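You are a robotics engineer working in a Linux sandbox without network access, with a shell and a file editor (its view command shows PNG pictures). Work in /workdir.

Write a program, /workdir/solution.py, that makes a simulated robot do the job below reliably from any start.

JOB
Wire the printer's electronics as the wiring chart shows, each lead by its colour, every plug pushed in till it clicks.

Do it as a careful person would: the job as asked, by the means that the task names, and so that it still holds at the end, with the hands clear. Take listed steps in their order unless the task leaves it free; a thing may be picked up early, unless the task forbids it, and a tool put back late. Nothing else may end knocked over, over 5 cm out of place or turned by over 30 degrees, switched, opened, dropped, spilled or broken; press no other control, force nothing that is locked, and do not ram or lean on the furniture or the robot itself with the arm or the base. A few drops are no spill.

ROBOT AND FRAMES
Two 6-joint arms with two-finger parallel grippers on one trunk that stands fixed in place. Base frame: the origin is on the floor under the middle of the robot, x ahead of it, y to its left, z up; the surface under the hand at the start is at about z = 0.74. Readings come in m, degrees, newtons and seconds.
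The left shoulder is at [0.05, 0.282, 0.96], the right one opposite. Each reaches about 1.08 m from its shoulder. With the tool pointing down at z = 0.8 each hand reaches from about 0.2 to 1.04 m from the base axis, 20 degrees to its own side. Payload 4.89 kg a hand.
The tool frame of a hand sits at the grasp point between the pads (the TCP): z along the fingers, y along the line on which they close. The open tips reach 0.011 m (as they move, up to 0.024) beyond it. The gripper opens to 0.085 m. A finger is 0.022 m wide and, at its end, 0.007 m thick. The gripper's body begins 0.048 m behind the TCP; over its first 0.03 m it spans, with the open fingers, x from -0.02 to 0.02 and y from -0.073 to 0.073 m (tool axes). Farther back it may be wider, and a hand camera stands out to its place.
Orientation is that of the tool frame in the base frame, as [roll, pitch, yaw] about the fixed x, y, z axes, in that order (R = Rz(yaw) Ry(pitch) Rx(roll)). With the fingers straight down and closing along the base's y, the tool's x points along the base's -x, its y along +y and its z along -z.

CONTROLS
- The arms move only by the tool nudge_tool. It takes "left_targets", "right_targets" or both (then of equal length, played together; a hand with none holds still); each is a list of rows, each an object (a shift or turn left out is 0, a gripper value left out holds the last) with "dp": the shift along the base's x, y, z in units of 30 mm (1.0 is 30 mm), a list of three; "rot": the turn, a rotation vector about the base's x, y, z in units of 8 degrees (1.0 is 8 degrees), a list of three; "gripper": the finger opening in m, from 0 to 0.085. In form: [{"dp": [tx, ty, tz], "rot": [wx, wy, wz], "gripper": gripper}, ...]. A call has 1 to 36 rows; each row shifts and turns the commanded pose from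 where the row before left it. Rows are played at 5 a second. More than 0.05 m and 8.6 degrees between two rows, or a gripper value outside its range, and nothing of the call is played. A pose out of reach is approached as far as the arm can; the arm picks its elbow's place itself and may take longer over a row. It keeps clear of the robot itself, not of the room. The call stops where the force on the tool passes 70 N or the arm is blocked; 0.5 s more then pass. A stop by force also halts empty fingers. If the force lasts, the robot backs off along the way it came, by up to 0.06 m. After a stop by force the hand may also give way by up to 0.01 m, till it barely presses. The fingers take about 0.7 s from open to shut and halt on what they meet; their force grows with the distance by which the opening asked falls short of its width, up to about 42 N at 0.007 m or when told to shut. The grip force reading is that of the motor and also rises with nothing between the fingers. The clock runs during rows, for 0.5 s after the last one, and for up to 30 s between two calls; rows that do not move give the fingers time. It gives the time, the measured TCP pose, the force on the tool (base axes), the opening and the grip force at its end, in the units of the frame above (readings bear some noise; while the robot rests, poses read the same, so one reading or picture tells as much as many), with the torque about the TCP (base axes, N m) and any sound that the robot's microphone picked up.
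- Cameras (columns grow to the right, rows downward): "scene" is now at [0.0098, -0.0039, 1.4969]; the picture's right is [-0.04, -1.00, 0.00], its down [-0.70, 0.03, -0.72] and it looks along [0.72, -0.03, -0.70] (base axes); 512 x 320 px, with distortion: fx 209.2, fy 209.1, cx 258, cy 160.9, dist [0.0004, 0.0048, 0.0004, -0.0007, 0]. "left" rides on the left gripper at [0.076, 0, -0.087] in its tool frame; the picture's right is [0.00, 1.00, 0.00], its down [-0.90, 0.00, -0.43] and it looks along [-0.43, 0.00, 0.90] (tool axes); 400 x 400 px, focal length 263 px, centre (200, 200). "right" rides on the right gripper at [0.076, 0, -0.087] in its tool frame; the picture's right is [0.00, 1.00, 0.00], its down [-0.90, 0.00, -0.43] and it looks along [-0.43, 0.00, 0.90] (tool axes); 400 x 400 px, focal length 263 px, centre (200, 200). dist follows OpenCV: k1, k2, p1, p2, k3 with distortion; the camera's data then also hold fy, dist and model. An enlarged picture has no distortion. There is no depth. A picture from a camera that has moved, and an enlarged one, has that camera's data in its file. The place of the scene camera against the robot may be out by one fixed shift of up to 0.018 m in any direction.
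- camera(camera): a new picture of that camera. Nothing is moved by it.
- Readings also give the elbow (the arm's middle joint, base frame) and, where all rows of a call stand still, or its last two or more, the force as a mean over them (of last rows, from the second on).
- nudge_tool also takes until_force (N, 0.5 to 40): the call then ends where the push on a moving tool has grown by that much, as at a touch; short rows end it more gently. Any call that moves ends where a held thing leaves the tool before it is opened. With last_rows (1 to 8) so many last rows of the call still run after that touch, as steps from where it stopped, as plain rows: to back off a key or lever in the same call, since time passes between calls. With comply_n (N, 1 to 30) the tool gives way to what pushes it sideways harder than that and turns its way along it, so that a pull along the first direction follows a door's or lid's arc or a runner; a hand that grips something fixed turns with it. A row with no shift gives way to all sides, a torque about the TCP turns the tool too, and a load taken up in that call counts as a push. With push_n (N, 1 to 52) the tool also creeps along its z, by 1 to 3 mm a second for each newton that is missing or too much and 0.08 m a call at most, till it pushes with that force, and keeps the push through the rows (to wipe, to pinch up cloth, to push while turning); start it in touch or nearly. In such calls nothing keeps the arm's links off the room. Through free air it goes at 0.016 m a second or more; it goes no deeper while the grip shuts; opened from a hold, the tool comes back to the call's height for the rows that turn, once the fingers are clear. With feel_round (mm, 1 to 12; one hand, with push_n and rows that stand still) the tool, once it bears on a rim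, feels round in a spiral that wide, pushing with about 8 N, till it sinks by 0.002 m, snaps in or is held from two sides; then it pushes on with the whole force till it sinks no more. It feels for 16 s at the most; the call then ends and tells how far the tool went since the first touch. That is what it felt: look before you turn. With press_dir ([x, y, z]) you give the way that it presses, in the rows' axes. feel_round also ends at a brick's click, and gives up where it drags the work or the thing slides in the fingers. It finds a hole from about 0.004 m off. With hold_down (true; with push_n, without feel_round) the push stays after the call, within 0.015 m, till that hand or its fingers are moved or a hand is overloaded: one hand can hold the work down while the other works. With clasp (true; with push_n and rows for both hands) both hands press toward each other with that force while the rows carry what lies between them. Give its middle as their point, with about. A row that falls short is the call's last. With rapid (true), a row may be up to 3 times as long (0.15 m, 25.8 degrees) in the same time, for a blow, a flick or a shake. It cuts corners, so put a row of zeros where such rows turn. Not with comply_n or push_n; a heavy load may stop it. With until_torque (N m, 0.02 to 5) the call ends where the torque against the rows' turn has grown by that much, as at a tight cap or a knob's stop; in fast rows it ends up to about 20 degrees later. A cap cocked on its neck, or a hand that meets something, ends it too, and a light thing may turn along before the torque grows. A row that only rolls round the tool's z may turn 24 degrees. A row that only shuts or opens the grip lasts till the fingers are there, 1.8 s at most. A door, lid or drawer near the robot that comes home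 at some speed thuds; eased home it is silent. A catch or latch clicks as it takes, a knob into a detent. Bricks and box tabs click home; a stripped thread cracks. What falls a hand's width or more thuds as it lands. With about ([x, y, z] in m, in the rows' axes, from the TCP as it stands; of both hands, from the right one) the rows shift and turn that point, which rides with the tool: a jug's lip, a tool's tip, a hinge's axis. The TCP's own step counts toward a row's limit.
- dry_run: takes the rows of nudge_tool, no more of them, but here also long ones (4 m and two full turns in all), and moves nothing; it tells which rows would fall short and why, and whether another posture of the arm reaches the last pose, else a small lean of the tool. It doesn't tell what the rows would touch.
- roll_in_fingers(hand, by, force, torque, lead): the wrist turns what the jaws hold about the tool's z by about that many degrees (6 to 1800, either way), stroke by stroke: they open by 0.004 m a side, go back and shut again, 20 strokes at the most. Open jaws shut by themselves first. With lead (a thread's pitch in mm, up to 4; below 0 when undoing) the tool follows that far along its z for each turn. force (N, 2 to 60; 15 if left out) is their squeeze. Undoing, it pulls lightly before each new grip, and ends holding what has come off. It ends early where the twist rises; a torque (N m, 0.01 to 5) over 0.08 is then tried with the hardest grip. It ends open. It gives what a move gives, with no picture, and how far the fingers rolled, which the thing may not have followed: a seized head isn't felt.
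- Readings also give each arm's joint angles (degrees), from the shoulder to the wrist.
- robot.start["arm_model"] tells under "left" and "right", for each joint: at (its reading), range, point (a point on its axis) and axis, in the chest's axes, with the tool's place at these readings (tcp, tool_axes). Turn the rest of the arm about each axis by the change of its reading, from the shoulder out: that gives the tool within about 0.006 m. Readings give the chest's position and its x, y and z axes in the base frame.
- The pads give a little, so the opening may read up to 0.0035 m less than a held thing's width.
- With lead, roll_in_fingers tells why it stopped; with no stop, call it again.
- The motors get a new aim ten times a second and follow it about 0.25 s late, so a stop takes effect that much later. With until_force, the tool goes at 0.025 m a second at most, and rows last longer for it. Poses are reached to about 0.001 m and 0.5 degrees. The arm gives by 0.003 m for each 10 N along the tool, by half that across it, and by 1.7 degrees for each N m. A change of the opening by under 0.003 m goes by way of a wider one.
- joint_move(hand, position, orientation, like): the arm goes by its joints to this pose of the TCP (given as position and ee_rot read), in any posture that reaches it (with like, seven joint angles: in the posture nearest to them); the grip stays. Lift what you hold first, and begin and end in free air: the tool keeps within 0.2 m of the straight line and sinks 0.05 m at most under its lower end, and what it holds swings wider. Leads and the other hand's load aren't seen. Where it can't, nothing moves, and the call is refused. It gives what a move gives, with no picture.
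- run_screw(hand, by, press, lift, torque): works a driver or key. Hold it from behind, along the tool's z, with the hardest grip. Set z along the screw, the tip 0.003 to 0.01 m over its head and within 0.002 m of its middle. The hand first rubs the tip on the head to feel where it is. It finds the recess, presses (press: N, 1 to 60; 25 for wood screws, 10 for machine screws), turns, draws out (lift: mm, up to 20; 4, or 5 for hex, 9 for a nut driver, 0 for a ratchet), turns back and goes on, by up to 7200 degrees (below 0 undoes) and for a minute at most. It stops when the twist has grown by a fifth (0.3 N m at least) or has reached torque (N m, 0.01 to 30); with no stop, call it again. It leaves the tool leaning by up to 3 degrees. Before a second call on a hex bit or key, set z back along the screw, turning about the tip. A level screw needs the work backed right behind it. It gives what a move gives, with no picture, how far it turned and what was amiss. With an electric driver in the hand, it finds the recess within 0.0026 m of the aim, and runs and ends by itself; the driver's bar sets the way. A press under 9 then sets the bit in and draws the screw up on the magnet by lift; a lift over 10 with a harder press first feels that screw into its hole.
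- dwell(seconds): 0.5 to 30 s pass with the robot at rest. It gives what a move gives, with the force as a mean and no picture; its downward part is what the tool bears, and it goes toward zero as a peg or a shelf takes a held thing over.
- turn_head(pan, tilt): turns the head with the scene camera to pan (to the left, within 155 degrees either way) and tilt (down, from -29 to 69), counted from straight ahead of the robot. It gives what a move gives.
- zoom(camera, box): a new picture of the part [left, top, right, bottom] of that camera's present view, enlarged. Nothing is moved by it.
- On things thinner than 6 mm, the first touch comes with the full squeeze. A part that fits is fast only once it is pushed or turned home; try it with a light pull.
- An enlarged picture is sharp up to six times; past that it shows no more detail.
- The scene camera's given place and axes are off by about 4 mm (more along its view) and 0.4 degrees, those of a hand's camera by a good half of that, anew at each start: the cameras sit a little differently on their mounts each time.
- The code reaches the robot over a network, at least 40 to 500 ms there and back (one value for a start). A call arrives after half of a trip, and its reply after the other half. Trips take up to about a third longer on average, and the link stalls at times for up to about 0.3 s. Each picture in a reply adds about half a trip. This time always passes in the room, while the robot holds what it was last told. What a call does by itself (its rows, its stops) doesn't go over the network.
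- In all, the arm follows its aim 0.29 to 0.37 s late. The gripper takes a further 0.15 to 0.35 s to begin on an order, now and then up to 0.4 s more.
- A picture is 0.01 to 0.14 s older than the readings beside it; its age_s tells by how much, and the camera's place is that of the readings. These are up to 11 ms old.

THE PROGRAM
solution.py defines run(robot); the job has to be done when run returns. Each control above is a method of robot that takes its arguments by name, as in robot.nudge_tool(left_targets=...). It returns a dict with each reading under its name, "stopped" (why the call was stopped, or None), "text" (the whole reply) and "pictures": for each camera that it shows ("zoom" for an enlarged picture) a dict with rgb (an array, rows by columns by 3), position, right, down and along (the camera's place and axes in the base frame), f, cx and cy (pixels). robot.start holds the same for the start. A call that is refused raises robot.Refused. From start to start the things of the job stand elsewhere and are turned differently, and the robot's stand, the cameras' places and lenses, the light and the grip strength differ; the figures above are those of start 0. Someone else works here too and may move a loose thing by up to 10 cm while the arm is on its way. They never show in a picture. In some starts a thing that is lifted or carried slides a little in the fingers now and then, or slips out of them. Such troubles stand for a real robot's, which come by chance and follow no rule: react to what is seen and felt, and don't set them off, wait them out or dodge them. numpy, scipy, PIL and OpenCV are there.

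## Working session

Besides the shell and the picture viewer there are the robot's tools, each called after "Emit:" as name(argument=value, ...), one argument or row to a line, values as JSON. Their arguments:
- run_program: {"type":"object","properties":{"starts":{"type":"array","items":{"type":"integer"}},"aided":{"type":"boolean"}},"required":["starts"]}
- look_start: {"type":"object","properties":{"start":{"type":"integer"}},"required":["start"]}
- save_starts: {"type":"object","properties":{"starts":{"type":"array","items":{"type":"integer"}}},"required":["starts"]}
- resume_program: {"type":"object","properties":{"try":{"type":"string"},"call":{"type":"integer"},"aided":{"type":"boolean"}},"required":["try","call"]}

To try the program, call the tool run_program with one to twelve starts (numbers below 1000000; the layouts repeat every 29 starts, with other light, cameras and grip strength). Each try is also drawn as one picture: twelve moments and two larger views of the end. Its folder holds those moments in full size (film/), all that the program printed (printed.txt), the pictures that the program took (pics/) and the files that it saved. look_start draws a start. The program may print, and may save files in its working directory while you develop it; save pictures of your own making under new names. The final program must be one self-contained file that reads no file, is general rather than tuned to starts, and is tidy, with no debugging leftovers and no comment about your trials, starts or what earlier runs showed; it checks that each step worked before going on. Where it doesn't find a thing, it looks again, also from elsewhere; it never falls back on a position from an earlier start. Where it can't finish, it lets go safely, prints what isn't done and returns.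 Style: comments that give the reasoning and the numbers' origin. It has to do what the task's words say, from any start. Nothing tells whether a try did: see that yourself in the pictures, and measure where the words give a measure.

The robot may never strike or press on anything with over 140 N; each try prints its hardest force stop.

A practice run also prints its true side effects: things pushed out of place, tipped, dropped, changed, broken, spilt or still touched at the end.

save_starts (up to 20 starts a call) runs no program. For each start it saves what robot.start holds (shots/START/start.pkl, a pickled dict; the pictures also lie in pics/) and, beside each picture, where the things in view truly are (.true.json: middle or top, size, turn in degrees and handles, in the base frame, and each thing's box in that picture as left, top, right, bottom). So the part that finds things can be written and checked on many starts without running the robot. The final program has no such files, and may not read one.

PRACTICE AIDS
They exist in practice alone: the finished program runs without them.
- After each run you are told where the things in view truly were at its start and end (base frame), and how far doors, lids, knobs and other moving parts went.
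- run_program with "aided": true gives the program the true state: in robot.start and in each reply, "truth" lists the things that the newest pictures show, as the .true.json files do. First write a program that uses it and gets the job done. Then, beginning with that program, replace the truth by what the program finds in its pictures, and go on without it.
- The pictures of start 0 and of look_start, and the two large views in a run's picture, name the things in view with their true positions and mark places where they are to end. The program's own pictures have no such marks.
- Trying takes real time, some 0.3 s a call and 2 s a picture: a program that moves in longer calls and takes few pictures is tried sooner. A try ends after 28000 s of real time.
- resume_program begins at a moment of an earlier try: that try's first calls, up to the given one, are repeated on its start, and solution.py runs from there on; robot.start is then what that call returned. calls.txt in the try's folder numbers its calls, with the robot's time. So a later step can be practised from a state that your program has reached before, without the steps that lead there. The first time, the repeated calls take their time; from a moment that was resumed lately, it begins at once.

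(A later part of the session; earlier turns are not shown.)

Emit:
run_program(
  starts=[1,2,3,4,5,6,7,8,9,10,11,12],
  aided=true,
)

```text
start 1: the program ran to its end; ended at 5 s after 5 calls; force stops 0; side effects: none; picture: runs/004_start1/film.png
truly, at the start (base frame, m): red lead middle [0.824, -0.159, 0.743]; red plug middle [0.817, -0.044, 0.746], turned -7.0 degrees; red plug middle [0.857, -0.049, 0.746], turned -7.0 degrees; green lead middle [0.686, 0.089, 0.743]; green plug middle [0.657, -0.021, 0.746], turned 175.0 degrees; green plug middle [0.697, -0.025, 0.746], turned 175.0 degrees; blue lead middle [0.789, 0.15, 0.743]; blue plug middle [0.748, 0.043, 0.746], turned 169.0 degrees; blue plug middle [0.787, 0.036, 0.746], turned 169.0 degrees; yellow lead middle [0.561, 0.197, 0.743]; yellow plug middle [0.592, 0.085, 0.746], turned -154.0 degrees; yellow plug middle [0.628, 0.102, 0.746], turned -154.0 degrees; black lead middle [0.668, -0.273, 0.743]; black plug middle [0.679, -0.158, 0.746], turned -15.0 degrees; black plug middle [0.717, -0.169, 0.746], turned -15.0 degrees
truly, at the end (base frame, m): red lead middle [0.824, -0.159, 0.743]; red plug middle [0.817, -0.044, 0.746], turned -7.0 degrees; red plug middle [0.857, -0.049, 0.746], turned -7.0 degrees; green lead middle [0.686, 0.089, 0.743]; green plug middle [0.657, -0.021, 0.746], turned 175.0 degrees; green plug middle [0.697, -0.025, 0.746], turned 175.0 degrees; blue lead middle [0.789, 0.15, 0.743]; blue plug middle [0.748, 0.043, 0.746], turned 169.0 degrees; blue plug middle [0.787, 0.036, 0.746], turned 169.0 degrees; yellow lead middle [0.561, 0.197, 0.743]; yellow plug middle [0.592, 0.085, 0.746], turned -154.0 degrees; yellow plug middle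 [0.628, 0.102, 0.746], turned -154.0 degrees; black lead middle [0.668, -0.273, 0.743]; black plug middle [0.679, -0.158, 0.746], turned -15.0 degrees; black plug middle [0.717, -0.169, 0.746], turned -15.0 degrees
t: 2.8
left_position: [0.5877, 0.481, 1.1617]
left_ee_rot: [-179.9, 0.1, 180.0]
left_wrist_force: [-0.2, 0.2, 0.6]
left_wrist_torque: [0.0, -0.02, -0.04]
left_opening: 0.0854
left_grip_force: 0.1
left_joint angles: [-21.3, 3.0, 0.0, 84.2, 87.2, 89.9, -21.3]
left_elbow: [0.0846, 0.4225, 1.3818]
right_position: [0.5846, -0.4227, 1.1697]
right_ee_rot: [179.9, 0.0, 180.0]
right_wrist_force: [0.0, -0.1, -0.1]
right_wrist_torque: [0.03, 0.02, -0.02]
right_opening: 0.0851
right_grip_force: 0.0
right_joint angles: [-15.1, 2.2, 0.0, 83.9, 86.1, 89.9, -15.1]
right_elbow: [0.0767, -0.4171, 1.3842]
left joints allow a turn about the tool's z of: [150.0, -190.0]
right joints allow a turn about the tool's z of: [190.0, -160.0]
chest position: [0.0002, 0.0001, 0.9599]
chest axes: [[1.0, 0.0, 0.0], [0.0, 1.0, 0.0], [0.0, 0.0, 1.0]]
head pan, tilt: [-5.3, 46.6]
247 129

start 2: the program ran to its end; ended at 3 s after 5 calls; force stops 0; side effects: none; picture: runs/004_start2/film.png
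truly, at the start (base frame, m): red lead middle [0.786, -0.164, 0.743]; red plug middle [0.739, -0.06, 0.746], turned 17.0 degrees; red plug middle [0.777, -0.049, 0.746], turned 17.0 degrees; green lead middle [0.614, 0.127, 0.743]; green plug middle [0.603, 0.013, 0.746], turned -176.0 degrees; green plug middle [0.643, 0.016, 0.746], turned -175.0 degrees; blue lead middle [0.647, 0.164, 0.743]; blue plug middle [0.694, 0.06, 0.746], turned -147.0 degrees; blue plug middle [0.726, 0.082, 0.746], turned -145.0 degrees; yellow lead middle [0.513, 0.222, 0.743]; yellow plug middle [0.533, 0.107, 0.746], turned -160.0 degrees; yellow plug middle [0.571, 0.121, 0.746], turned -160.0 degrees; black lead middle [0.594, -0.279, 0.743]; black plug middle [0.638, -0.172, 0.746], turned -33.0 degrees; black plug middle [0.672, -0.194, 0.746], turned -33.0 degrees
truly, at the end (base frame, m): red lead middle [0.786, -0.164, 0.743]; red plug middle [0.739, -0.06, 0.746], turned 17.0 degrees; red plug middle [0.777, -0.049, 0.746], turned 17.0 degrees; green lead middle [0.614, 0.127, 0.743]; green plug middle [0.603, 0.013, 0.746], turned -176.0 degrees; green plug middle [0.643, 0.016, 0.746], turned -175.0 degrees; blue lead middle [0.647, 0.164, 0.743]; blue plug middle [0.694, 0.06, 0.746], turned -147.0 degrees; blue plug middle [0.726, 0.082, 0.746], turned -145.0 degrees; yellow lead middle [0.513, 0.222, 0.743]; yellow plug middle [0.533, 0.107, 0.746], turned -160.0 degrees; yellow plug middle [0.571, 0.121, 0.746], turned -160.0 degrees; black lead middle [0.594, -0.279, 0.743]; black plug middle [0.638, -0.172, 0.746], turned -33.0 degrees; black plug middle [0.672, -0.194, 0.746], turned -33.0 degrees
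t: 2.6
left_position: [0.5549, 0.3824, 1.2023]
left_ee_rot: [-179.9, 0.0, 180.0]
left_wrist_force: [-0.1, 0.8, 0.2]
left_wrist_torque: [-0.02, 0.0, 0.01]
left_opening: 0.0855
left_grip_force: 0.1
left_joint angles: [-11.4, -1.3, 0.0, 82.6, 81.3, 89.9, -11.4]
left_elbow: [0.0534, 0.4119, 1.3829]
right_position: [0.4768, -0.3111, 1.1471]
right_ee_rot: [179.9, 0.1, 180.0]
right_wrist_force: [-0.8, -0.9, 0.1]
right_wrist_torque: [0.01, 0.01, 0.02]
right_opening: 0.0851
right_grip_force: 0.1
right_joint angles: [-3.6, -11.2, 0.0, 99.4, 88.3, 89.9, -3.5]
right_elbow: [-0.024, -0.4085, 1.3785]
left joints allow a turn about the tool's z of: [160.0, -180.0]
right joints allow a turn about the tool's z of: [170.0, -170.0]
chest position: [0.0001, 0.0, 0.9598]
chest axes: [[1.0, 0.0, 0.0], [0.0, 1.0, 0.0], [0.0, 0.0, 1.0]]
head pan, tilt: [-6.8, 50.5]
236 118

start 3: the program ran to its end; ended at 3 s after 5 calls; force stops 0; side effects: none; picture: runs/004_start3/film.png
truly, at the start (base frame, m): red lead middle [0.737, -0.103, 0.744]; red plug middle [0.762, 0.002, 0.746], turned -27.0 degrees; red plug middle [0.803, -0.002, 0.746], turned -26.0 degrees; green lead middle [0.56, 0.088, 0.743]; green plug middle [0.608, -0.016, 0.746], turned -145.0 degrees; green plug middle [0.641, 0.006, 0.746], turned -145.0 degrees; blue lead middle [0.794, 0.269, 0.743]; blue plug middle [0.754, 0.165, 0.746], turned 162.0 degrees; blue plug middle [0.792, 0.153, 0.746], turned 162.0 degrees; yellow lead middle [0.587, 0.354, 0.743]; yellow plug middle [0.601, 0.239, 0.746], turned -163.0 degrees; yellow plug middle [0.639, 0.251, 0.746], turned -163.0 degrees; black lead middle [0.697, -0.218, 0.743]; black plug middle [0.623, -0.125, 0.746], turned 27.0 degrees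; black plug middle [0.666, -0.111, 0.747], turned 31.0 degrees
truly, at the end (base frame, m): red lead middle [0.737, -0.103, 0.744]; red plug middle [0.762, 0.002, 0.746], turned -27.0 degrees; red plug middle [0.803, -0.002, 0.746], turned -26.0 degrees; green lead middle [0.56, 0.088, 0.743]; green plug middle [0.608, -0.016, 0.746], turned -145.0 degrees; green plug middle [0.641, 0.006, 0.746], turned -145.0 degrees; blue lead middle [0.794, 0.269, 0.743]; blue plug middle [0.754, 0.165, 0.746], turned 162.0 degrees; blue plug middle [0.792, 0.153, 0.746], turned 162.0 degrees; yellow lead middle [0.587, 0.354, 0.743]; yellow plug middle [0.601, 0.239, 0.746], turned -163.0 degrees; yellow plug middle [0.639, 0.251, 0.746], turned -163.0 degrees; black lead middle [0.697, -0.218, 0.743]; black plug middle [0.623, -0.125, 0.746], turned 27.0 degrees; black plug middle [0.666, -0.111, 0.747], turned 31.0 degrees
t: 2.7
left_position: [0.623, 0.5346, 1.1199]
left_ee_rot: [-179.9, 0.1, -180.0]
left_wrist_force: [0.2, 0.2, 1.3]
left_wrist_torque: [0.03, 0.0, 0.02]
left_opening: 0.0853
left_grip_force: 0.0
left_joint angles: [-25.0, 9.1, 0.0, 83.5, 92.6, 89.9, -25.1]
left_elbow: [0.1254, 0.4375, 1.378]
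right_position: [0.5079, -0.4206, 1.1201]
right_ee_rot: [179.9, 0.1, -180.0]
right_wrist_force: [0.2, -1.2, 0.4]
right_wrist_torque: [-0.04, -0.03, -0.01]
right_opening: 0.0855
right_grip_force: 0.2
right_joint angles: [-17.6, -8.7, 0.0, 101.4, 92.7, 89.9, -17.6]
right_elbow: [0.0005, -0.3955, 1.3822]
left joints allow a turn about the tool's z of: [150.0, -200.0]
right joints allow a turn about the tool's z of: [190.0, -150.0]
chest position: [0.0001, 0.0001, 0.96]
chest axes: [[1.0, 0.0, 0.0], [0.0, 1.0, -0.0001], [0.0, 0.0001, 1.0]]
head pan, tilt: [12.2, 48.1]
308 136

start 4: the program ran to its end; ended at 5 s after 5 calls; force stops 0; side effects: none; picture: runs/004_start4/film.png
truly, at the start (base frame, m): red lead middle [0.839, -0.189, 0.743]; red plug middle [0.788, -0.093, 0.746], turned 30.0 degrees; red plug middle [0.822, -0.072, 0.746], turned 30.0 degrees; green lead middle [0.754, 0.068, 0.743]; green plug middle [0.696, -0.028, 0.746], turned 151.0 degrees; green plug middle [0.731, -0.047, 0.746], turned 151.0 degrees; blue lead middle [0.816, 0.143, 0.743]; blue plug middle [0.789, 0.032, 0.746], turned 176.0 degrees; blue plug middle [0.829, 0.029, 0.746], turned 176.0 degrees; yellow lead middle [0.774, 0.295, 0.743]; yellow plug middle [0.692, 0.214, 0.746], turned 145.0 degrees; yellow plug middle [0.724, 0.191, 0.746], turned 145.0 degrees; black lead middle [0.615, -0.227, 0.743]; black plug middle [0.626, -0.112, 0.746], turned -16.0 degrees; black plug middle [0.664, -0.123, 0.746], turned -16.0 degrees
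truly, at the end (base frame, m): red lead middle [0.839, -0.189, 0.743]; red plug middle [0.788, -0.093, 0.746], turned 30.0 degrees; red plug middle [0.822, -0.072, 0.746], turned 30.0 degrees; green lead middle [0.754, 0.068, 0.743]; green plug middle [0.696, -0.028, 0.746], turned 151.0 degrees; green plug middle [0.731, -0.047, 0.746], turned 151.0 degrees; blue lead middle [0.816, 0.143, 0.743]; blue plug middle [0.789, 0.032, 0.746], turned 176.0 degrees; blue plug middle [0.829, 0.029, 0.746], turned 176.0 degrees; yellow lead middle [0.774, 0.295, 0.743]; yellow plug middle [0.692, 0.214, 0.746], turned 145.0 degrees; yellow plug middle [0.724, 0.191, 0.746], turned 145.0 degrees; black lead middle [0.615, -0.227, 0.743]; black plug middle [0.626, -0.112, 0.746], turned -16.0 degrees; black plug middle [0.664, -0.123, 0.746], turned -16.0 degrees
t: 2.8
left_position: [0.5491, 0.4796, 1.1202]
left_ee_rot: [-179.9, 0.1, 180.0]
left_wrist_force: [0.2, 1.4, 0.0]
left_wrist_torque: [-0.02, 0.0, -0.02]
left_opening: 0.0851
left_grip_force: 0.0
left_joint angles: [-22.8, -2.4, 0.0, 95.6, 93.3, 89.9, -22.8]
left_elbow: [0.0472, 0.4088, 1.3838]
right_position: [0.462, -0.3531, 1.1958]
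right_ee_rot: [179.9, 0.1, -180.0]
right_wrist_force: [0.1, -0.2, 0.6]
right_wrist_torque: [0.04, -0.03, 0.04]
right_opening: 0.0854
right_grip_force: 0.0
right_joint angles: [-9.8, -13.9, 0.0, 94.3, 80.5, 89.8, -9.8]
right_elbow: [-0.0378, -0.3948, 1.3757]
left joints allow a turn about the tool's z of: [150.0, -190.0]
right joints allow a turn about the tool's z of: [180.0, -160.0]
chest position: [-0.0002, 0.0, 0.96]
chest axes: [[1.0, 0.0, 0.0001], [0.0, 1.0, 0.0], [-0.0001, 0.0, 1.0]]
head pan, tilt: [5.7, 45.7]
269 136

start 5: the program ran to its end; ended at 6 s after 5 calls; force stops 0; side effects: none; picture: runs/004_start5/film.png
truly, at the start (base frame, m): red lead middle [0.773, -0.139, 0.743]; red plug middle [0.815, -0.032, 0.746], turned -31.0 degrees; red plug middle [0.849, -0.052, 0.746], turned -31.0 degrees; green lead middle [0.737, 0.158, 0.743]; green plug middle [0.727, 0.044, 0.746], turned -175.0 degrees; green plug middle [0.767, 0.047, 0.746], turned -175.0 degrees; blue lead middle [0.794, 0.288, 0.743]; blue plug middle [0.827, 0.178, 0.746], turned -153.0 degrees; blue plug middle [0.863, 0.196, 0.746], turned -154.0 degrees; yellow lead middle [0.665, 0.419, 0.743]; yellow plug middle [0.673, 0.303, 0.746], turned -166.0 degrees; yellow plug middle [0.712, 0.313, 0.746], turned -166.0 degrees; black lead middle [0.547, -0.158, 0.743]; black plug middle [0.583, -0.048, 0.746], turned -28.0 degrees; black plug middle [0.619, -0.067, 0.746], turned -28.0 degrees
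truly, at the end (base frame, m): red lead middle [0.773, -0.139, 0.743]; red plug middle [0.815, -0.032, 0.746], turned -31.0 degrees; red plug middle [0.849, -0.052, 0.746], turned -31.0 degrees; green lead middle [0.737, 0.158, 0.743]; green plug middle [0.727, 0.044, 0.746], turned -175.0 degrees; green plug middle [0.767, 0.047, 0.746], turned -175.0 degrees; blue lead middle [0.794, 0.288, 0.743]; blue plug middle [0.827, 0.178, 0.746], turned -153.0 degrees; blue plug middle [0.863, 0.196, 0.746], turned -154.0 degrees; yellow lead middle [0.665, 0.419, 0.743]; yellow plug middle [0.673, 0.303, 0.746], turned -166.0 degrees; yellow plug middle [0.712, 0.313, 0.746], turned -166.0 degrees; black lead middle [0.547, -0.158, 0.743]; black plug middle [0.583, -0.048, 0.746], turned -28.0 degrees; black plug middle [0.619, -0.067, 0.746], turned -28.0 degrees
t: 2.9
left_position: [0.5476, 0.4641, 1.184]
left_ee_rot: [-179.9, 0.1, 180.0]
left_wrist_force: [0.7, 0.0, -0.2]
left_wrist_torque: [0.01, -0.01, -0.03]
left_opening: 0.0852
left_grip_force: 0.0
left_joint angles: [-21.1, -2.6, 0.0, 86.5, 84.0, 89.9, -21.1]
left_elbow: [0.0411, 0.4079, 1.3837]
right_position: [0.475, -0.3202, 1.1201]
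right_ee_rot: [179.9, 0.1, -180.0]
right_wrist_force: [-0.8, 0.5, -0.2]
right_wrist_torque: [-0.01, 0.02, 0.04]
right_opening: 0.085
right_grip_force: 0.0
right_joint angles: [-4.8, -11.8, 0.0, 103.8, 92.1, 89.9, -4.8]
right_elbow: [-0.0274, -0.4053, 1.3799]
left joints allow a turn about the tool's z of: [150.0, -190.0]
right joints allow a turn about the tool's z of: [180.0, -170.0]
chest position: [-0.0002, -0.0, 0.9599]
chest axes: [[1.0, 0.0, 0.0], [0.0, 1.0, 0.0], [0.0, 0.0, 1.0]]
head pan, tilt: [13.7, 49.6]
312 124

start 6: the program ran to its end; ended at 5 s after 5 calls; force stops 0; side effects: none; picture: runs/004_start6/film.png
truly, at the start (base frame, m): red lead middle [0.752, -0.08, 0.743]; red plug middle [0.723, 0.026, 0.746], turned 16.0 degrees; red plug middle [0.761, 0.037, 0.746], turned 16.0 degrees; green lead middle [0.593, 0.143, 0.744]; green plug middle [0.565, 0.035, 0.746], turned 176.0 degrees; green plug middle [0.604, 0.026, 0.746], turned 176.0 degrees; blue lead middle [0.703, 0.236, 0.743]; blue plug middle [0.723, 0.123, 0.746], turned -160.0 degrees; blue plug middle [0.761, 0.137, 0.746], turned -160.0 degrees; yellow lead middle [0.544, 0.187, 0.744]; yellow plug middle [0.476, 0.091, 0.746], turned 154.0 degrees; yellow plug middle [0.513, 0.077, 0.746], turned 156.0 degrees; black lead middle [0.463, -0.191, 0.743]; black plug middle [0.483, -0.077, 0.746], turned -20.0 degrees; black plug middle [0.521, -0.091, 0.746], turned -20.0 degrees
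truly, at the end (base frame, m): red lead middle [0.752, -0.08, 0.743]; red plug middle [0.723, 0.026, 0.746], turned 16.0 degrees; red plug middle [0.761, 0.037, 0.746], turned 16.0 degrees; green lead middle [0.593, 0.143, 0.744]; green plug middle [0.565, 0.035, 0.746], turned 176.0 degrees; green plug middle [0.604, 0.026, 0.746], turned 176.0 degrees; blue lead middle [0.703, 0.236, 0.743]; blue plug middle [0.723, 0.123, 0.746], turned -160.0 degrees; blue plug middle [0.761, 0.137, 0.746], turned -160.0 degrees; yellow lead middle [0.544, 0.187, 0.744]; yellow plug middle [0.476, 0.091, 0.746], turned 154.0 degrees; yellow plug middle [0.513, 0.077, 0.746], turned 156.0 degrees; black lead middle [0.463, -0.191, 0.743]; black plug middle [0.483, -0.077, 0.746], turned -20.0 degrees; black plug middle [0.521, -0.091, 0.746], turned -20.0 degrees
t: 2.8
left_position: [0.5837, 0.4941, 1.1735]
left_ee_rot: [-179.9, 0.1, -180.0]
left_wrist_force: [-0.4, -0.1, 0.0]
left_wrist_torque: [0.0, -0.01, 0.0]
left_opening: 0.0852
left_grip_force: 0.0
left_joint angles: [-22.8, 2.8, 0.0, 82.7, 85.5, 89.9, -22.8]
left_elbow: [0.0804, 0.4228, 1.3852]
right_position: [0.4782, -0.3049, 1.1452]
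right_ee_rot: [179.9, 0.1, 180.0]
right_wrist_force: [-0.4, -0.2, 0.0]
right_wrist_torque: [0.04, -0.01, 0.01]
right_opening: 0.0851
right_grip_force: 0.0
right_joint angles: [-2.7, -10.8, 0.0, 99.4, 88.6, 89.9, -2.7]
right_elbow: [-0.0198, -0.4096, 1.3768]
left joints allow a turn about the tool's z of: [150.0, -190.0]
right joints allow a turn about the tool's z of: [170.0, -170.0]
chest position: [-0.0001, 0.0001, 0.9599]
chest axes: [[1.0, 0.0, 0.0], [0.0, 1.0, 0.0], [0.0, 0.0, 1.0]]
head pan, tilt: [-0.9, 48.9]
262 128

start 7: the program ran to its end; ended at 5 s after 5 calls; force stops 0; side effects: none; picture: runs/004_start7/film.png
truly, at the start (base frame, m): red lead middle [0.718, -0.226, 0.743]; red plug middle [0.691, -0.114, 0.746], turned 3.0 degrees; red plug middle [0.731, -0.112, 0.746], turned 3.0 degrees; green lead middle [0.546, 0.034, 0.743]; green plug middle [0.582, -0.075, 0.746], turned -152.0 degrees; green plug middle [0.617, -0.056, 0.746], turned -152.0 degrees; blue lead middle [0.742, 0.106, 0.743]; blue plug middle [0.713, -0.005, 0.746], turned 175.0 degrees; blue plug middle [0.753, -0.008, 0.746], turned 175.0 degrees; yellow lead middle [0.607, 0.264, 0.743]; yellow plug middle [0.581, 0.151, 0.746], turned 177.0 degrees; yellow plug middle [0.62, 0.149, 0.746], turned 177.0 degrees; black lead middle [0.672, -0.368, 0.743]; black plug middle [0.585, -0.293, 0.746], turned 39.0 degrees; black plug middle [0.616, -0.268, 0.746], turned 39.0 degrees
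truly, at the end (base frame, m): red lead middle [0.718, -0.226, 0.743]; red plug middle [0.691, -0.114, 0.746], turned 3.0 degrees; red plug middle [0.731, -0.112, 0.746], turned 3.0 degrees; green lead middle [0.546, 0.034, 0.743]; green plug middle [0.582, -0.075, 0.746], turned -152.0 degrees; green plug middle [0.617, -0.056, 0.746], turned -152.0 degrees; blue lead middle [0.742, 0.106, 0.743]; blue plug middle [0.713, -0.005, 0.746], turned 175.0 degrees; blue plug middle [0.753, -0.008, 0.746], turned 175.0 degrees; yellow lead middle [0.607, 0.264, 0.743]; yellow plug middle [0.581, 0.151, 0.746], turned 177.0 degrees; yellow plug middle [0.62, 0.149, 0.746], turned 177.0 degrees; black lead middle [0.672, -0.368, 0.743]; black plug middle [0.585, -0.293, 0.746], turned 39.0 degrees; black plug middle [0.616, -0.268, 0.746], turned 39.0 degrees
t: 2.9
left_position: [0.4615, 0.3536, 1.1319]
left_ee_rot: [-179.9, 0.1, -180.0]
left_wrist_force: [-0.1, -0.3, 0.1]
left_wrist_torque: [0.02, 0.01, 0.0]
left_opening: 0.0852
left_grip_force: 0.0
left_joint angles: [-9.9, -14.7, 0.0, 104.3, 89.6, 89.9, -9.9]
left_elbow: [-0.0458, 0.3944, 1.3687]
right_position: [0.5303, -0.5442, 1.1462]
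right_ee_rot: [-180.0, 0.1, -180.0]
right_wrist_force: [0.3, -0.6, -1.0]
right_wrist_torque: [0.01, 0.01, -0.02]
right_opening: 0.0851
right_grip_force: 0.0
right_joint angles: [-30.8, -3.3, 0.0, 92.8, 89.5, 90.0, -30.8]
right_elbow: [0.0394, -0.4, 1.3828]
left joints allow a turn about the tool's z of: [160.0, -180.0]
right joints allow a turn about the tool's z of: [200.0, -140.0]
chest position: [0.0001, 0.0001, 0.96]
chest axes: [[1.0, 0.0, 0.0], [0.0, 1.0, 0.0], [0.0, 0.0, 1.0]]
head pan, tilt: [-3.4, 47.2]
282 134

start 8: the program ran to its end; ended at 3 s after 5 calls; force stops 0; side effects: none; picture: runs/004_start8/film.png
truly, at the start (base frame, m): red lead middle [0.768, -0.111, 0.743]; red plug middle [0.782, 0.003, 0.746], turned -17.0 degrees; red plug middle [0.82, -0.009, 0.746], turned -17.0 degrees; green lead middle [0.682, 0.152, 0.743]; green plug middle [0.648, 0.085, 0.746], turned 164.0 degrees; green plug middle [0.687, 0.074, 0.746], turned 164.0 degrees; blue lead middle [0.852, 0.253, 0.743]; blue plug middle [0.823, 0.147, 0.746], turned 164.0 degrees; blue plug middle [0.862, 0.137, 0.746], turned 164.0 degrees; yellow lead middle [0.718, 0.322, 0.743]; yellow plug middle [0.675, 0.214, 0.746], turned 168.0 degrees; yellow plug middle [0.714, 0.206, 0.746], turned 168.0 degrees; black lead middle [0.617, -0.141, 0.743]; black plug middle [0.608, -0.026, 0.746], turned -5.0 degrees; black plug middle [0.648, -0.03, 0.746], turned -5.0 degrees
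truly, at the end (base frame, m): red lead middle [0.768, -0.111, 0.743]; red plug middle [0.782, 0.003, 0.746], turned -17.0 degrees; red plug middle [0.82, -0.009, 0.746], turned -17.0 degrees; green lead middle [0.682, 0.152, 0.743]; green plug middle [0.648, 0.085, 0.746], turned 164.0 degrees; green plug middle [0.687, 0.074, 0.746], turned 164.0 degrees; blue lead middle [0.852, 0.253, 0.743]; blue plug middle [0.823, 0.147, 0.746], turned 164.0 degrees; blue plug middle [0.862, 0.137, 0.746], turned 164.0 degrees; yellow lead middle [0.718, 0.322, 0.743]; yellow plug middle [0.675, 0.214, 0.746], turned 168.0 degrees; yellow plug middle [0.714, 0.206, 0.746], turned 168.0 degrees; black lead middle [0.617, -0.141, 0.743]; black plug middle [0.608, -0.026, 0.746], turned -5.0 degrees; black plug middle [0.648, -0.03, 0.746], turned -5.0 degrees
t: 2.7
left_position: [0.6243, 0.4877, 1.1465]
left_ee_rot: [-179.9, 0.0, -180.0]
left_wrist_force: [0.3, -0.4, 0.6]
left_wrist_torque: [-0.02, -0.02, -0.01]
left_opening: 0.0854
left_grip_force: 0.0
left_joint angles: [-20.5, 8.1, 0.0, 80.7, 88.9, 89.9, -20.6]
left_elbow: [0.1158, 0.4356, 1.3823]
right_position: [0.4882, -0.2672, 1.114]
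right_ee_rot: [179.9, 0.1, 180.0]
right_wrist_force: [-0.1, 0.0, -0.1]
right_wrist_torque: [-0.01, 0.0, 0.0]
right_opening: 0.0851
right_grip_force: 0.1
right_joint angles: [2.4, -7.8, 0.0, 101.4, 93.8, 89.9, 2.5]
right_elbow: [0.0038, -0.4171, 1.3797]
left joints allow a turn about the tool's z of: [150.0, -190.0]
right joints allow a turn about the tool's z of: [170.0, -170.0]
chest position: [0.0001, -0.0, 0.9602]
chest axes: [[1.0, 0.0, -0.0001], [0.0, 1.0, 0.0], [0.0001, 0.0, 1.0]]
head pan, tilt: [5.7, 43.1]
276 139

start 9: the program ran to its end; ended at 3 s after 5 calls; force stops 0; side effects: none; picture: runs/004_start9/film.png
truly, at the start (base frame, m): red lead middle [0.761, -0.212, 0.743]; red plug middle [0.756, -0.098, 0.746], turned -7.0 degrees; red plug middle [0.796, -0.103, 0.746], turned -7.0 degrees; green lead middle [0.644, -0.025, 0.743]; green plug middle [0.622, -0.138, 0.746], turned 179.0 degrees; green plug middle [0.662, -0.139, 0.746], turned 179.0 degrees; blue lead middle [0.794, 0.228, 0.743]; blue plug middle [0.759, 0.12, 0.746], turned 170.0 degrees; blue plug middle [0.799, 0.113, 0.746], turned 170.0 degrees; yellow lead middle [0.662, 0.339, 0.743]; yellow plug middle [0.629, 0.228, 0.746], turned 173.0 degrees; yellow plug middle [0.668, 0.223, 0.746], turned 173.0 degrees; black lead middle [0.552, -0.238, 0.743]; black plug middle [0.521, -0.127, 0.746], turned 5.0 degrees; black plug middle [0.561, -0.123, 0.746], turned 5.0 degrees
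truly, at the end (base frame, m): red lead middle [0.761, -0.212, 0.743]; red plug middle [0.756, -0.098, 0.746], turned -7.0 degrees; red plug middle [0.796, -0.103, 0.746], turned -7.0 degrees; green lead middle [0.644, -0.025, 0.743]; green plug middle [0.622, -0.138, 0.746], turned 179.0 degrees; green plug middle [0.662, -0.139, 0.746], turned 179.0 degrees; blue lead middle [0.794, 0.228, 0.743]; blue plug middle [0.759, 0.12, 0.746], turned 170.0 degrees; blue plug middle [0.799, 0.113, 0.746], turned 170.0 degrees; yellow lead middle [0.662, 0.339, 0.743]; yellow plug middle [0.629, 0.228, 0.746], turned 173.0 degrees; yellow plug middle [0.668, 0.223, 0.746], turned 173.0 degrees; black lead middle [0.552, -0.238, 0.743]; black plug middle [0.521, -0.127, 0.746], turned 5.0 degrees; black plug middle [0.561, -0.123, 0.746], turned 5.0 degrees
t: 2.7
left_position: [0.592, 0.4147, 1.107]
left_ee_rot: [-179.9, 0.0, -180.0]
left_wrist_force: [0.1, -0.4, -0.2]
left_wrist_torque: [-0.02, 0.02, 0.0]
left_opening: 0.0854
left_grip_force: 0.0
left_joint angles: [-14.1, 3.3, 0.0, 91.9, 95.2, 89.9, -14.1]
left_elbow: [0.0867, 0.4218, 1.3842]
right_position: [0.4386, -0.4055, 1.1971]
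right_ee_rot: [179.9, 0.1, -180.0]
right_wrist_force: [0.9, 0.4, 0.2]
right_wrist_torque: [-0.01, -0.01, 0.01]
right_opening: 0.085
right_grip_force: 0.1
right_joint angles: [-18.6, -17.9, 0.0, 97.0, 79.1, 89.8, -18.6]
right_elbow: [-0.0605, -0.3723, 1.3626]
left joints allow a turn about the tool's z of: [160.0, -190.0]
right joints allow a turn about the tool's z of: [190.0, -150.0]
chest position: [-0.0001, -0.0001, 0.96]
chest axes: [[1.0, 0.0, -0.0001], [0.0, 1.0, 0.0], [0.0001, 0.0, 1.0]]
head pan, tilt: [7.2, 48.4]
301 127

start 10: the program ran to its end; ended at 5 s after 5 calls; force stops 0; side effects: none; picture: runs/004_start10/film.png
truly, at the start (base frame, m): red lead middle [0.8, -0.061, 0.743]; red plug middle [0.771, 0.047, 0.746], turned 12.0 degrees; red plug middle [0.81, 0.055, 0.746], turned 12.0 degrees; green lead middle [0.696, 0.231, 0.743]; green plug middle [0.691, 0.117, 0.746], turned -172.0 degrees; green plug middle [0.731, 0.122, 0.746], turned -172.0 degrees; blue lead middle [0.8, 0.345, 0.743]; blue plug middle [0.762, 0.244, 0.746], turned 156.0 degrees; blue plug middle [0.798, 0.228, 0.746], turned 156.0 degrees; yellow lead middle [0.558, 0.322, 0.743]; yellow plug middle [0.512, 0.215, 0.746], turned 167.0 degrees; yellow plug middle [0.551, 0.206, 0.746], turned 167.0 degrees; black lead middle [0.814, -0.279, 0.743]; black plug middle [0.726, -0.203, 0.746], turned 39.0 degrees; black plug middle [0.757, -0.178, 0.746], turned 39.0 degrees
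truly, at the end (base frame, m): red lead middle [0.8, -0.061, 0.743]; red plug middle [0.771, 0.047, 0.746], turned 12.0 degrees; red plug middle [0.81, 0.055, 0.746], turned 12.0 degrees; green lead middle [0.696, 0.231, 0.743]; green plug middle [0.691, 0.117, 0.746], turned -172.0 degrees; green plug middle [0.731, 0.122, 0.746], turned -172.0 degrees; blue lead middle [0.8, 0.345, 0.743]; blue plug middle [0.762, 0.244, 0.746], turned 156.0 degrees; blue plug middle [0.798, 0.228, 0.746], turned 156.0 degrees; yellow lead middle [0.558, 0.322, 0.743]; yellow plug middle [0.512, 0.215, 0.746], turned 167.0 degrees; yellow plug middle [0.551, 0.206, 0.746], turned 167.0 degrees; black lead middle [0.814, -0.279, 0.743]; black plug middle [0.726, -0.203, 0.746], turned 39.0 degrees; black plug middle [0.757, -0.178, 0.746], turned 39.0 degrees
t: 2.8
left_position: [0.5042, 0.4571, 1.1089]
left_ee_rot: [-179.9, 0.1, -180.0]
left_wrist_force: [0.3, -0.5, 1.0]
left_wrist_torque: [0.04, 0.0, 0.01]
left_opening: 0.0851
left_grip_force: 0.0
left_joint angles: [-22.3, -9.0, 0.0, 103.2, 94.3, 89.9, -22.4]
left_elbow: [0.0013, 0.3859, 1.3826]
right_position: [0.5431, -0.3304, 1.2049]
right_ee_rot: [179.9, 0.0, 180.0]
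right_wrist_force: [0.4, -1.0, 0.2]
right_wrist_torque: [0.0, -0.02, 0.03]
right_opening: 0.0852
right_grip_force: 0.1
right_joint angles: [-5.4, -2.0, 0.0, 82.8, 80.9, 89.9, -5.4]
right_elbow: [0.047, -0.4128, 1.3837]
left joints allow a turn about the tool's z of: [150.0, -190.0]
right joints allow a turn about the tool's z of: [180.0, -170.0]
chest position: [-0.0, 0.0, 0.96]
chest axes: [[1.0, 0.0, 0.0], [0.0, 1.0, 0.0], [0.0, 0.0, 1.0]]
head pan, tilt: [0.7, 46.3]
239 135

start 11: the program ran to its end; ended at 3 s after 5 calls; force stops 0; side effects: none; picture: runs/004_start11/film.png
truly, at the start (base frame, m): red lead middle [0.731, -0.141, 0.743]; red plug middle [0.67, -0.047, 0.746], turned 30.0 degrees; red plug middle [0.704, -0.028, 0.746], turned 30.0 degrees; green lead middle [0.55, 0.161, 0.743]; green plug middle [0.574, 0.049, 0.746], turned -158.0 degrees; green plug middle [0.611, 0.064, 0.746], turned -158.0 degrees; blue lead middle [0.748, 0.184, 0.743]; blue plug middle [0.704, 0.087, 0.746], turned 150.0 degrees; blue plug middle [0.738, 0.067, 0.746], turned 150.0 degrees; yellow lead middle [0.646, 0.393, 0.743]; yellow plug middle [0.599, 0.287, 0.746], turned 166.0 degrees; yellow plug middle [0.638, 0.277, 0.746], turned 166.0 degrees; black lead middle [0.493, -0.191, 0.743]; black plug middle [0.469, -0.078, 0.746], turned 2.0 degrees; black plug middle [0.509, -0.077, 0.746], turned 2.0 degrees
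truly, at the end (base frame, m): red lead middle [0.731, -0.141, 0.743]; red plug middle [0.67, -0.047, 0.746], turned 30.0 degrees; red plug middle [0.704, -0.028, 0.746], turned 30.0 degrees; green lead middle [0.55, 0.161, 0.743]; green plug middle [0.574, 0.049, 0.746], turned -158.0 degrees; green plug middle [0.611, 0.064, 0.746], turned -158.0 degrees; blue lead middle [0.748, 0.184, 0.743]; blue plug middle [0.704, 0.087, 0.746], turned 150.0 degrees; blue plug middle [0.738, 0.067, 0.746], turned 150.0 degrees; yellow lead middle [0.646, 0.393, 0.743]; yellow plug middle [0.599, 0.287, 0.746], turned 166.0 degrees; yellow plug middle [0.638, 0.277, 0.746], turned 166.0 degrees; black lead middle [0.493, -0.191, 0.743]; black plug middle [0.469, -0.078, 0.746], turned 2.0 degrees; black plug middle [0.509, -0.077, 0.746], turned 2.0 degrees
t: 2.8
left_position: [0.6561, 0.4706, 1.1045]
left_ee_rot: [-179.9, 0.1, -180.0]
left_wrist_force: [-0.6, -0.2, -0.3]
left_wrist_torque: [-0.01, -0.01, 0.03]
left_opening: 0.0856
left_grip_force: 0.0
left_joint angles: [-17.8, 12.5, 0.0, 81.6, 94.2, 89.9, -17.8]
left_elbow: [0.1516, 0.4429, 1.3748]
right_position: [0.4777, -0.3052, 1.1965]
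right_ee_rot: [179.8, 0.1, 180.0]
right_wrist_force: [0.7, 0.2, -0.2]
right_wrist_torque: [0.0, -0.01, -0.03]
right_opening: 0.0851
right_grip_force: 0.0
right_joint angles: [-2.7, -10.3, 0.0, 91.4, 81.2, 89.8, -2.7]
right_elbow: [-0.014, -0.4085, 1.3783]
left joints allow a turn about the tool's z of: [150.0, -190.0]
right joints allow a turn about the tool's z of: [170.0, -170.0]
chest position: [-0.0002, -0.0002, 0.9599]
chest axes: [[1.0, 0.0, 0.0001], [0.0, 1.0, 0.0], [-0.0001, 0.0, 1.0]]
head pan, tilt: [9.8, 49.7]
296 129

start 12: the program ran to its end; ended at 5 s after 5 calls; force stops 0; side effects: none; picture: runs/004_start12/film.png
truly, at the start (base frame, m): red lead middle [0.76, -0.066, 0.743]; red plug middle [0.775, 0.048, 0.746], turned -18.0 degrees; red plug middle [0.813, 0.036, 0.746], turned -18.0 degrees; green lead middle [0.656, 0.217, 0.743]; green plug middle [0.67, 0.104, 0.746], turned -163.0 degrees; green plug middle [0.708, 0.115, 0.746], turned -163.0 degrees; blue lead middle [0.853, 0.221, 0.743]; blue plug middle [0.82, 0.118, 0.746], turned 159.0 degrees; blue plug middle [0.858, 0.103, 0.746], turned 159.0 degrees; yellow lead middle [0.769, 0.485, 0.743]; yellow plug middle [0.758, 0.37, 0.746], turned -176.0 degrees; yellow plug middle [0.798, 0.373, 0.746], turned -176.0 degrees; black lead middle [0.659, -0.28, 0.743]; black plug middle [0.704, -0.174, 0.746], turned -34.0 degrees; black plug middle [0.738, -0.196, 0.746], turned -34.0 degrees
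truly, at the end (base frame, m): red lead middle [0.76, -0.066, 0.743]; red plug middle [0.775, 0.048, 0.746], turned -18.0 degrees; red plug middle [0.813, 0.036, 0.746], turned -18.0 degrees; green lead middle [0.656, 0.217, 0.743]; green plug middle [0.67, 0.104, 0.746], turned -163.0 degrees; green plug middle [0.708, 0.115, 0.746], turned -163.0 degrees; blue lead middle [0.853, 0.221, 0.743]; blue plug middle [0.82, 0.118, 0.746], turned 159.0 degrees; blue plug middle [0.858, 0.103, 0.746], turned 159.0 degrees; yellow lead middle [0.769, 0.485, 0.743]; yellow plug middle [0.758, 0.37, 0.746], turned -176.0 degrees; yellow plug middle [0.798, 0.373, 0.746], turned -176.0 degrees; black lead middle [0.659, -0.28, 0.743]; black plug middle [0.704, -0.174, 0.746], turned -34.0 degrees; black plug middle [0.738, -0.196, 0.746], turned -34.0 degrees
t: 2.9
left_position: [0.5227, 0.5382, 1.1865]
left_ee_rot: [-179.9, 0.1, -180.0]
left_wrist_force: [0.8, 0.0, 0.1]
left_wrist_torque: [-0.02, -0.01, -0.01]
left_opening: 0.0853
left_grip_force: 0.0
left_joint angles: [-30.7, -4.2, 0.0, 87.7, 83.5, 89.9, -30.7]
left_elbow: [0.0402, 0.3969, 1.3825]
right_position: [0.5483, -0.2756, 1.1007]
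right_ee_rot: [179.9, 0.0, 180.0]
right_wrist_force: [0.0, -0.1, -0.5]
right_wrist_torque: [-0.01, 0.0, -0.02]
right_opening: 0.0853
right_grip_force: 0.1
right_joint angles: [1.2, 0.2, 0.0, 96.0, 96.3, 89.9, 1.2]
right_elbow: [0.0607, -0.4129, 1.3851]
left joints allow a turn about the tool's z of: [140.0, -200.0]
right joints allow a turn about the tool's z of: [170.0, -170.0]
chest position: [0.0002, 0.0001, 0.96]
chest axes: [[1.0, 0.0, 0.0], [0.0, 1.0, 0.0], [0.0, 0.0, 1.0]]
head pan, tilt: [7.3, 43.4]
271 143
```

View /workdir/runs/003_start0/film.png

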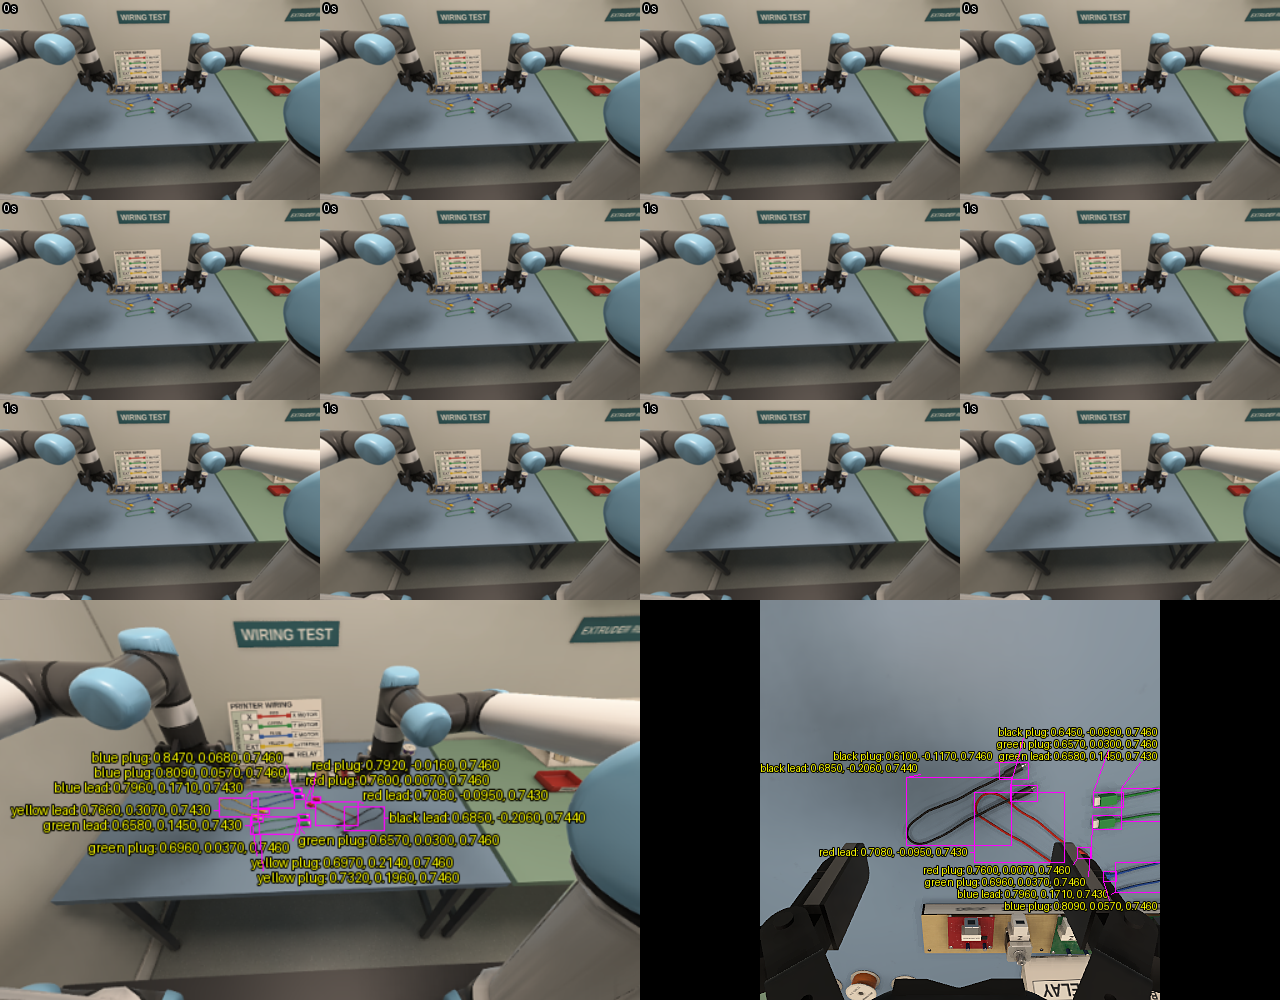

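```bash
cd /workdir; ls runs/004_start1/pics; python3 - <<'EOF'
from PIL import Image
import glob
W=Image.new('RGB',(1536,200*12//1))
for k,i in enumerate(range(1,13)):
    fs=sorted(glob.glob(f'/workdir/runs/004_start{i}/pics/*zoom*.png'))
    W.paste(Image.open(fs[0]).resize((320,200)),(0,200*k))
    W.paste(Image.open(fs[1]).crop((0,50,512,250)),(320,200*k))
    W.paste(Image.open(fs[2]).crop((0,50,512,250)),(832,200*k))
W.crop((0,0,1344,1200)).save('/workdir/pics/z.png')
W.crop((0,1200,1344,2400)).save('/workdir/pics/z2.png')
EOF
```

```text
000_left.json
000_left.png
000_right.json
000_right.png
000_scene.json
000_scene.png
002_scene.json
002_scene.png
003_zoom.json
003_zoom.png
004_zoom.json
004_zoom.png
005_zoom.json
005_zoom.png
```

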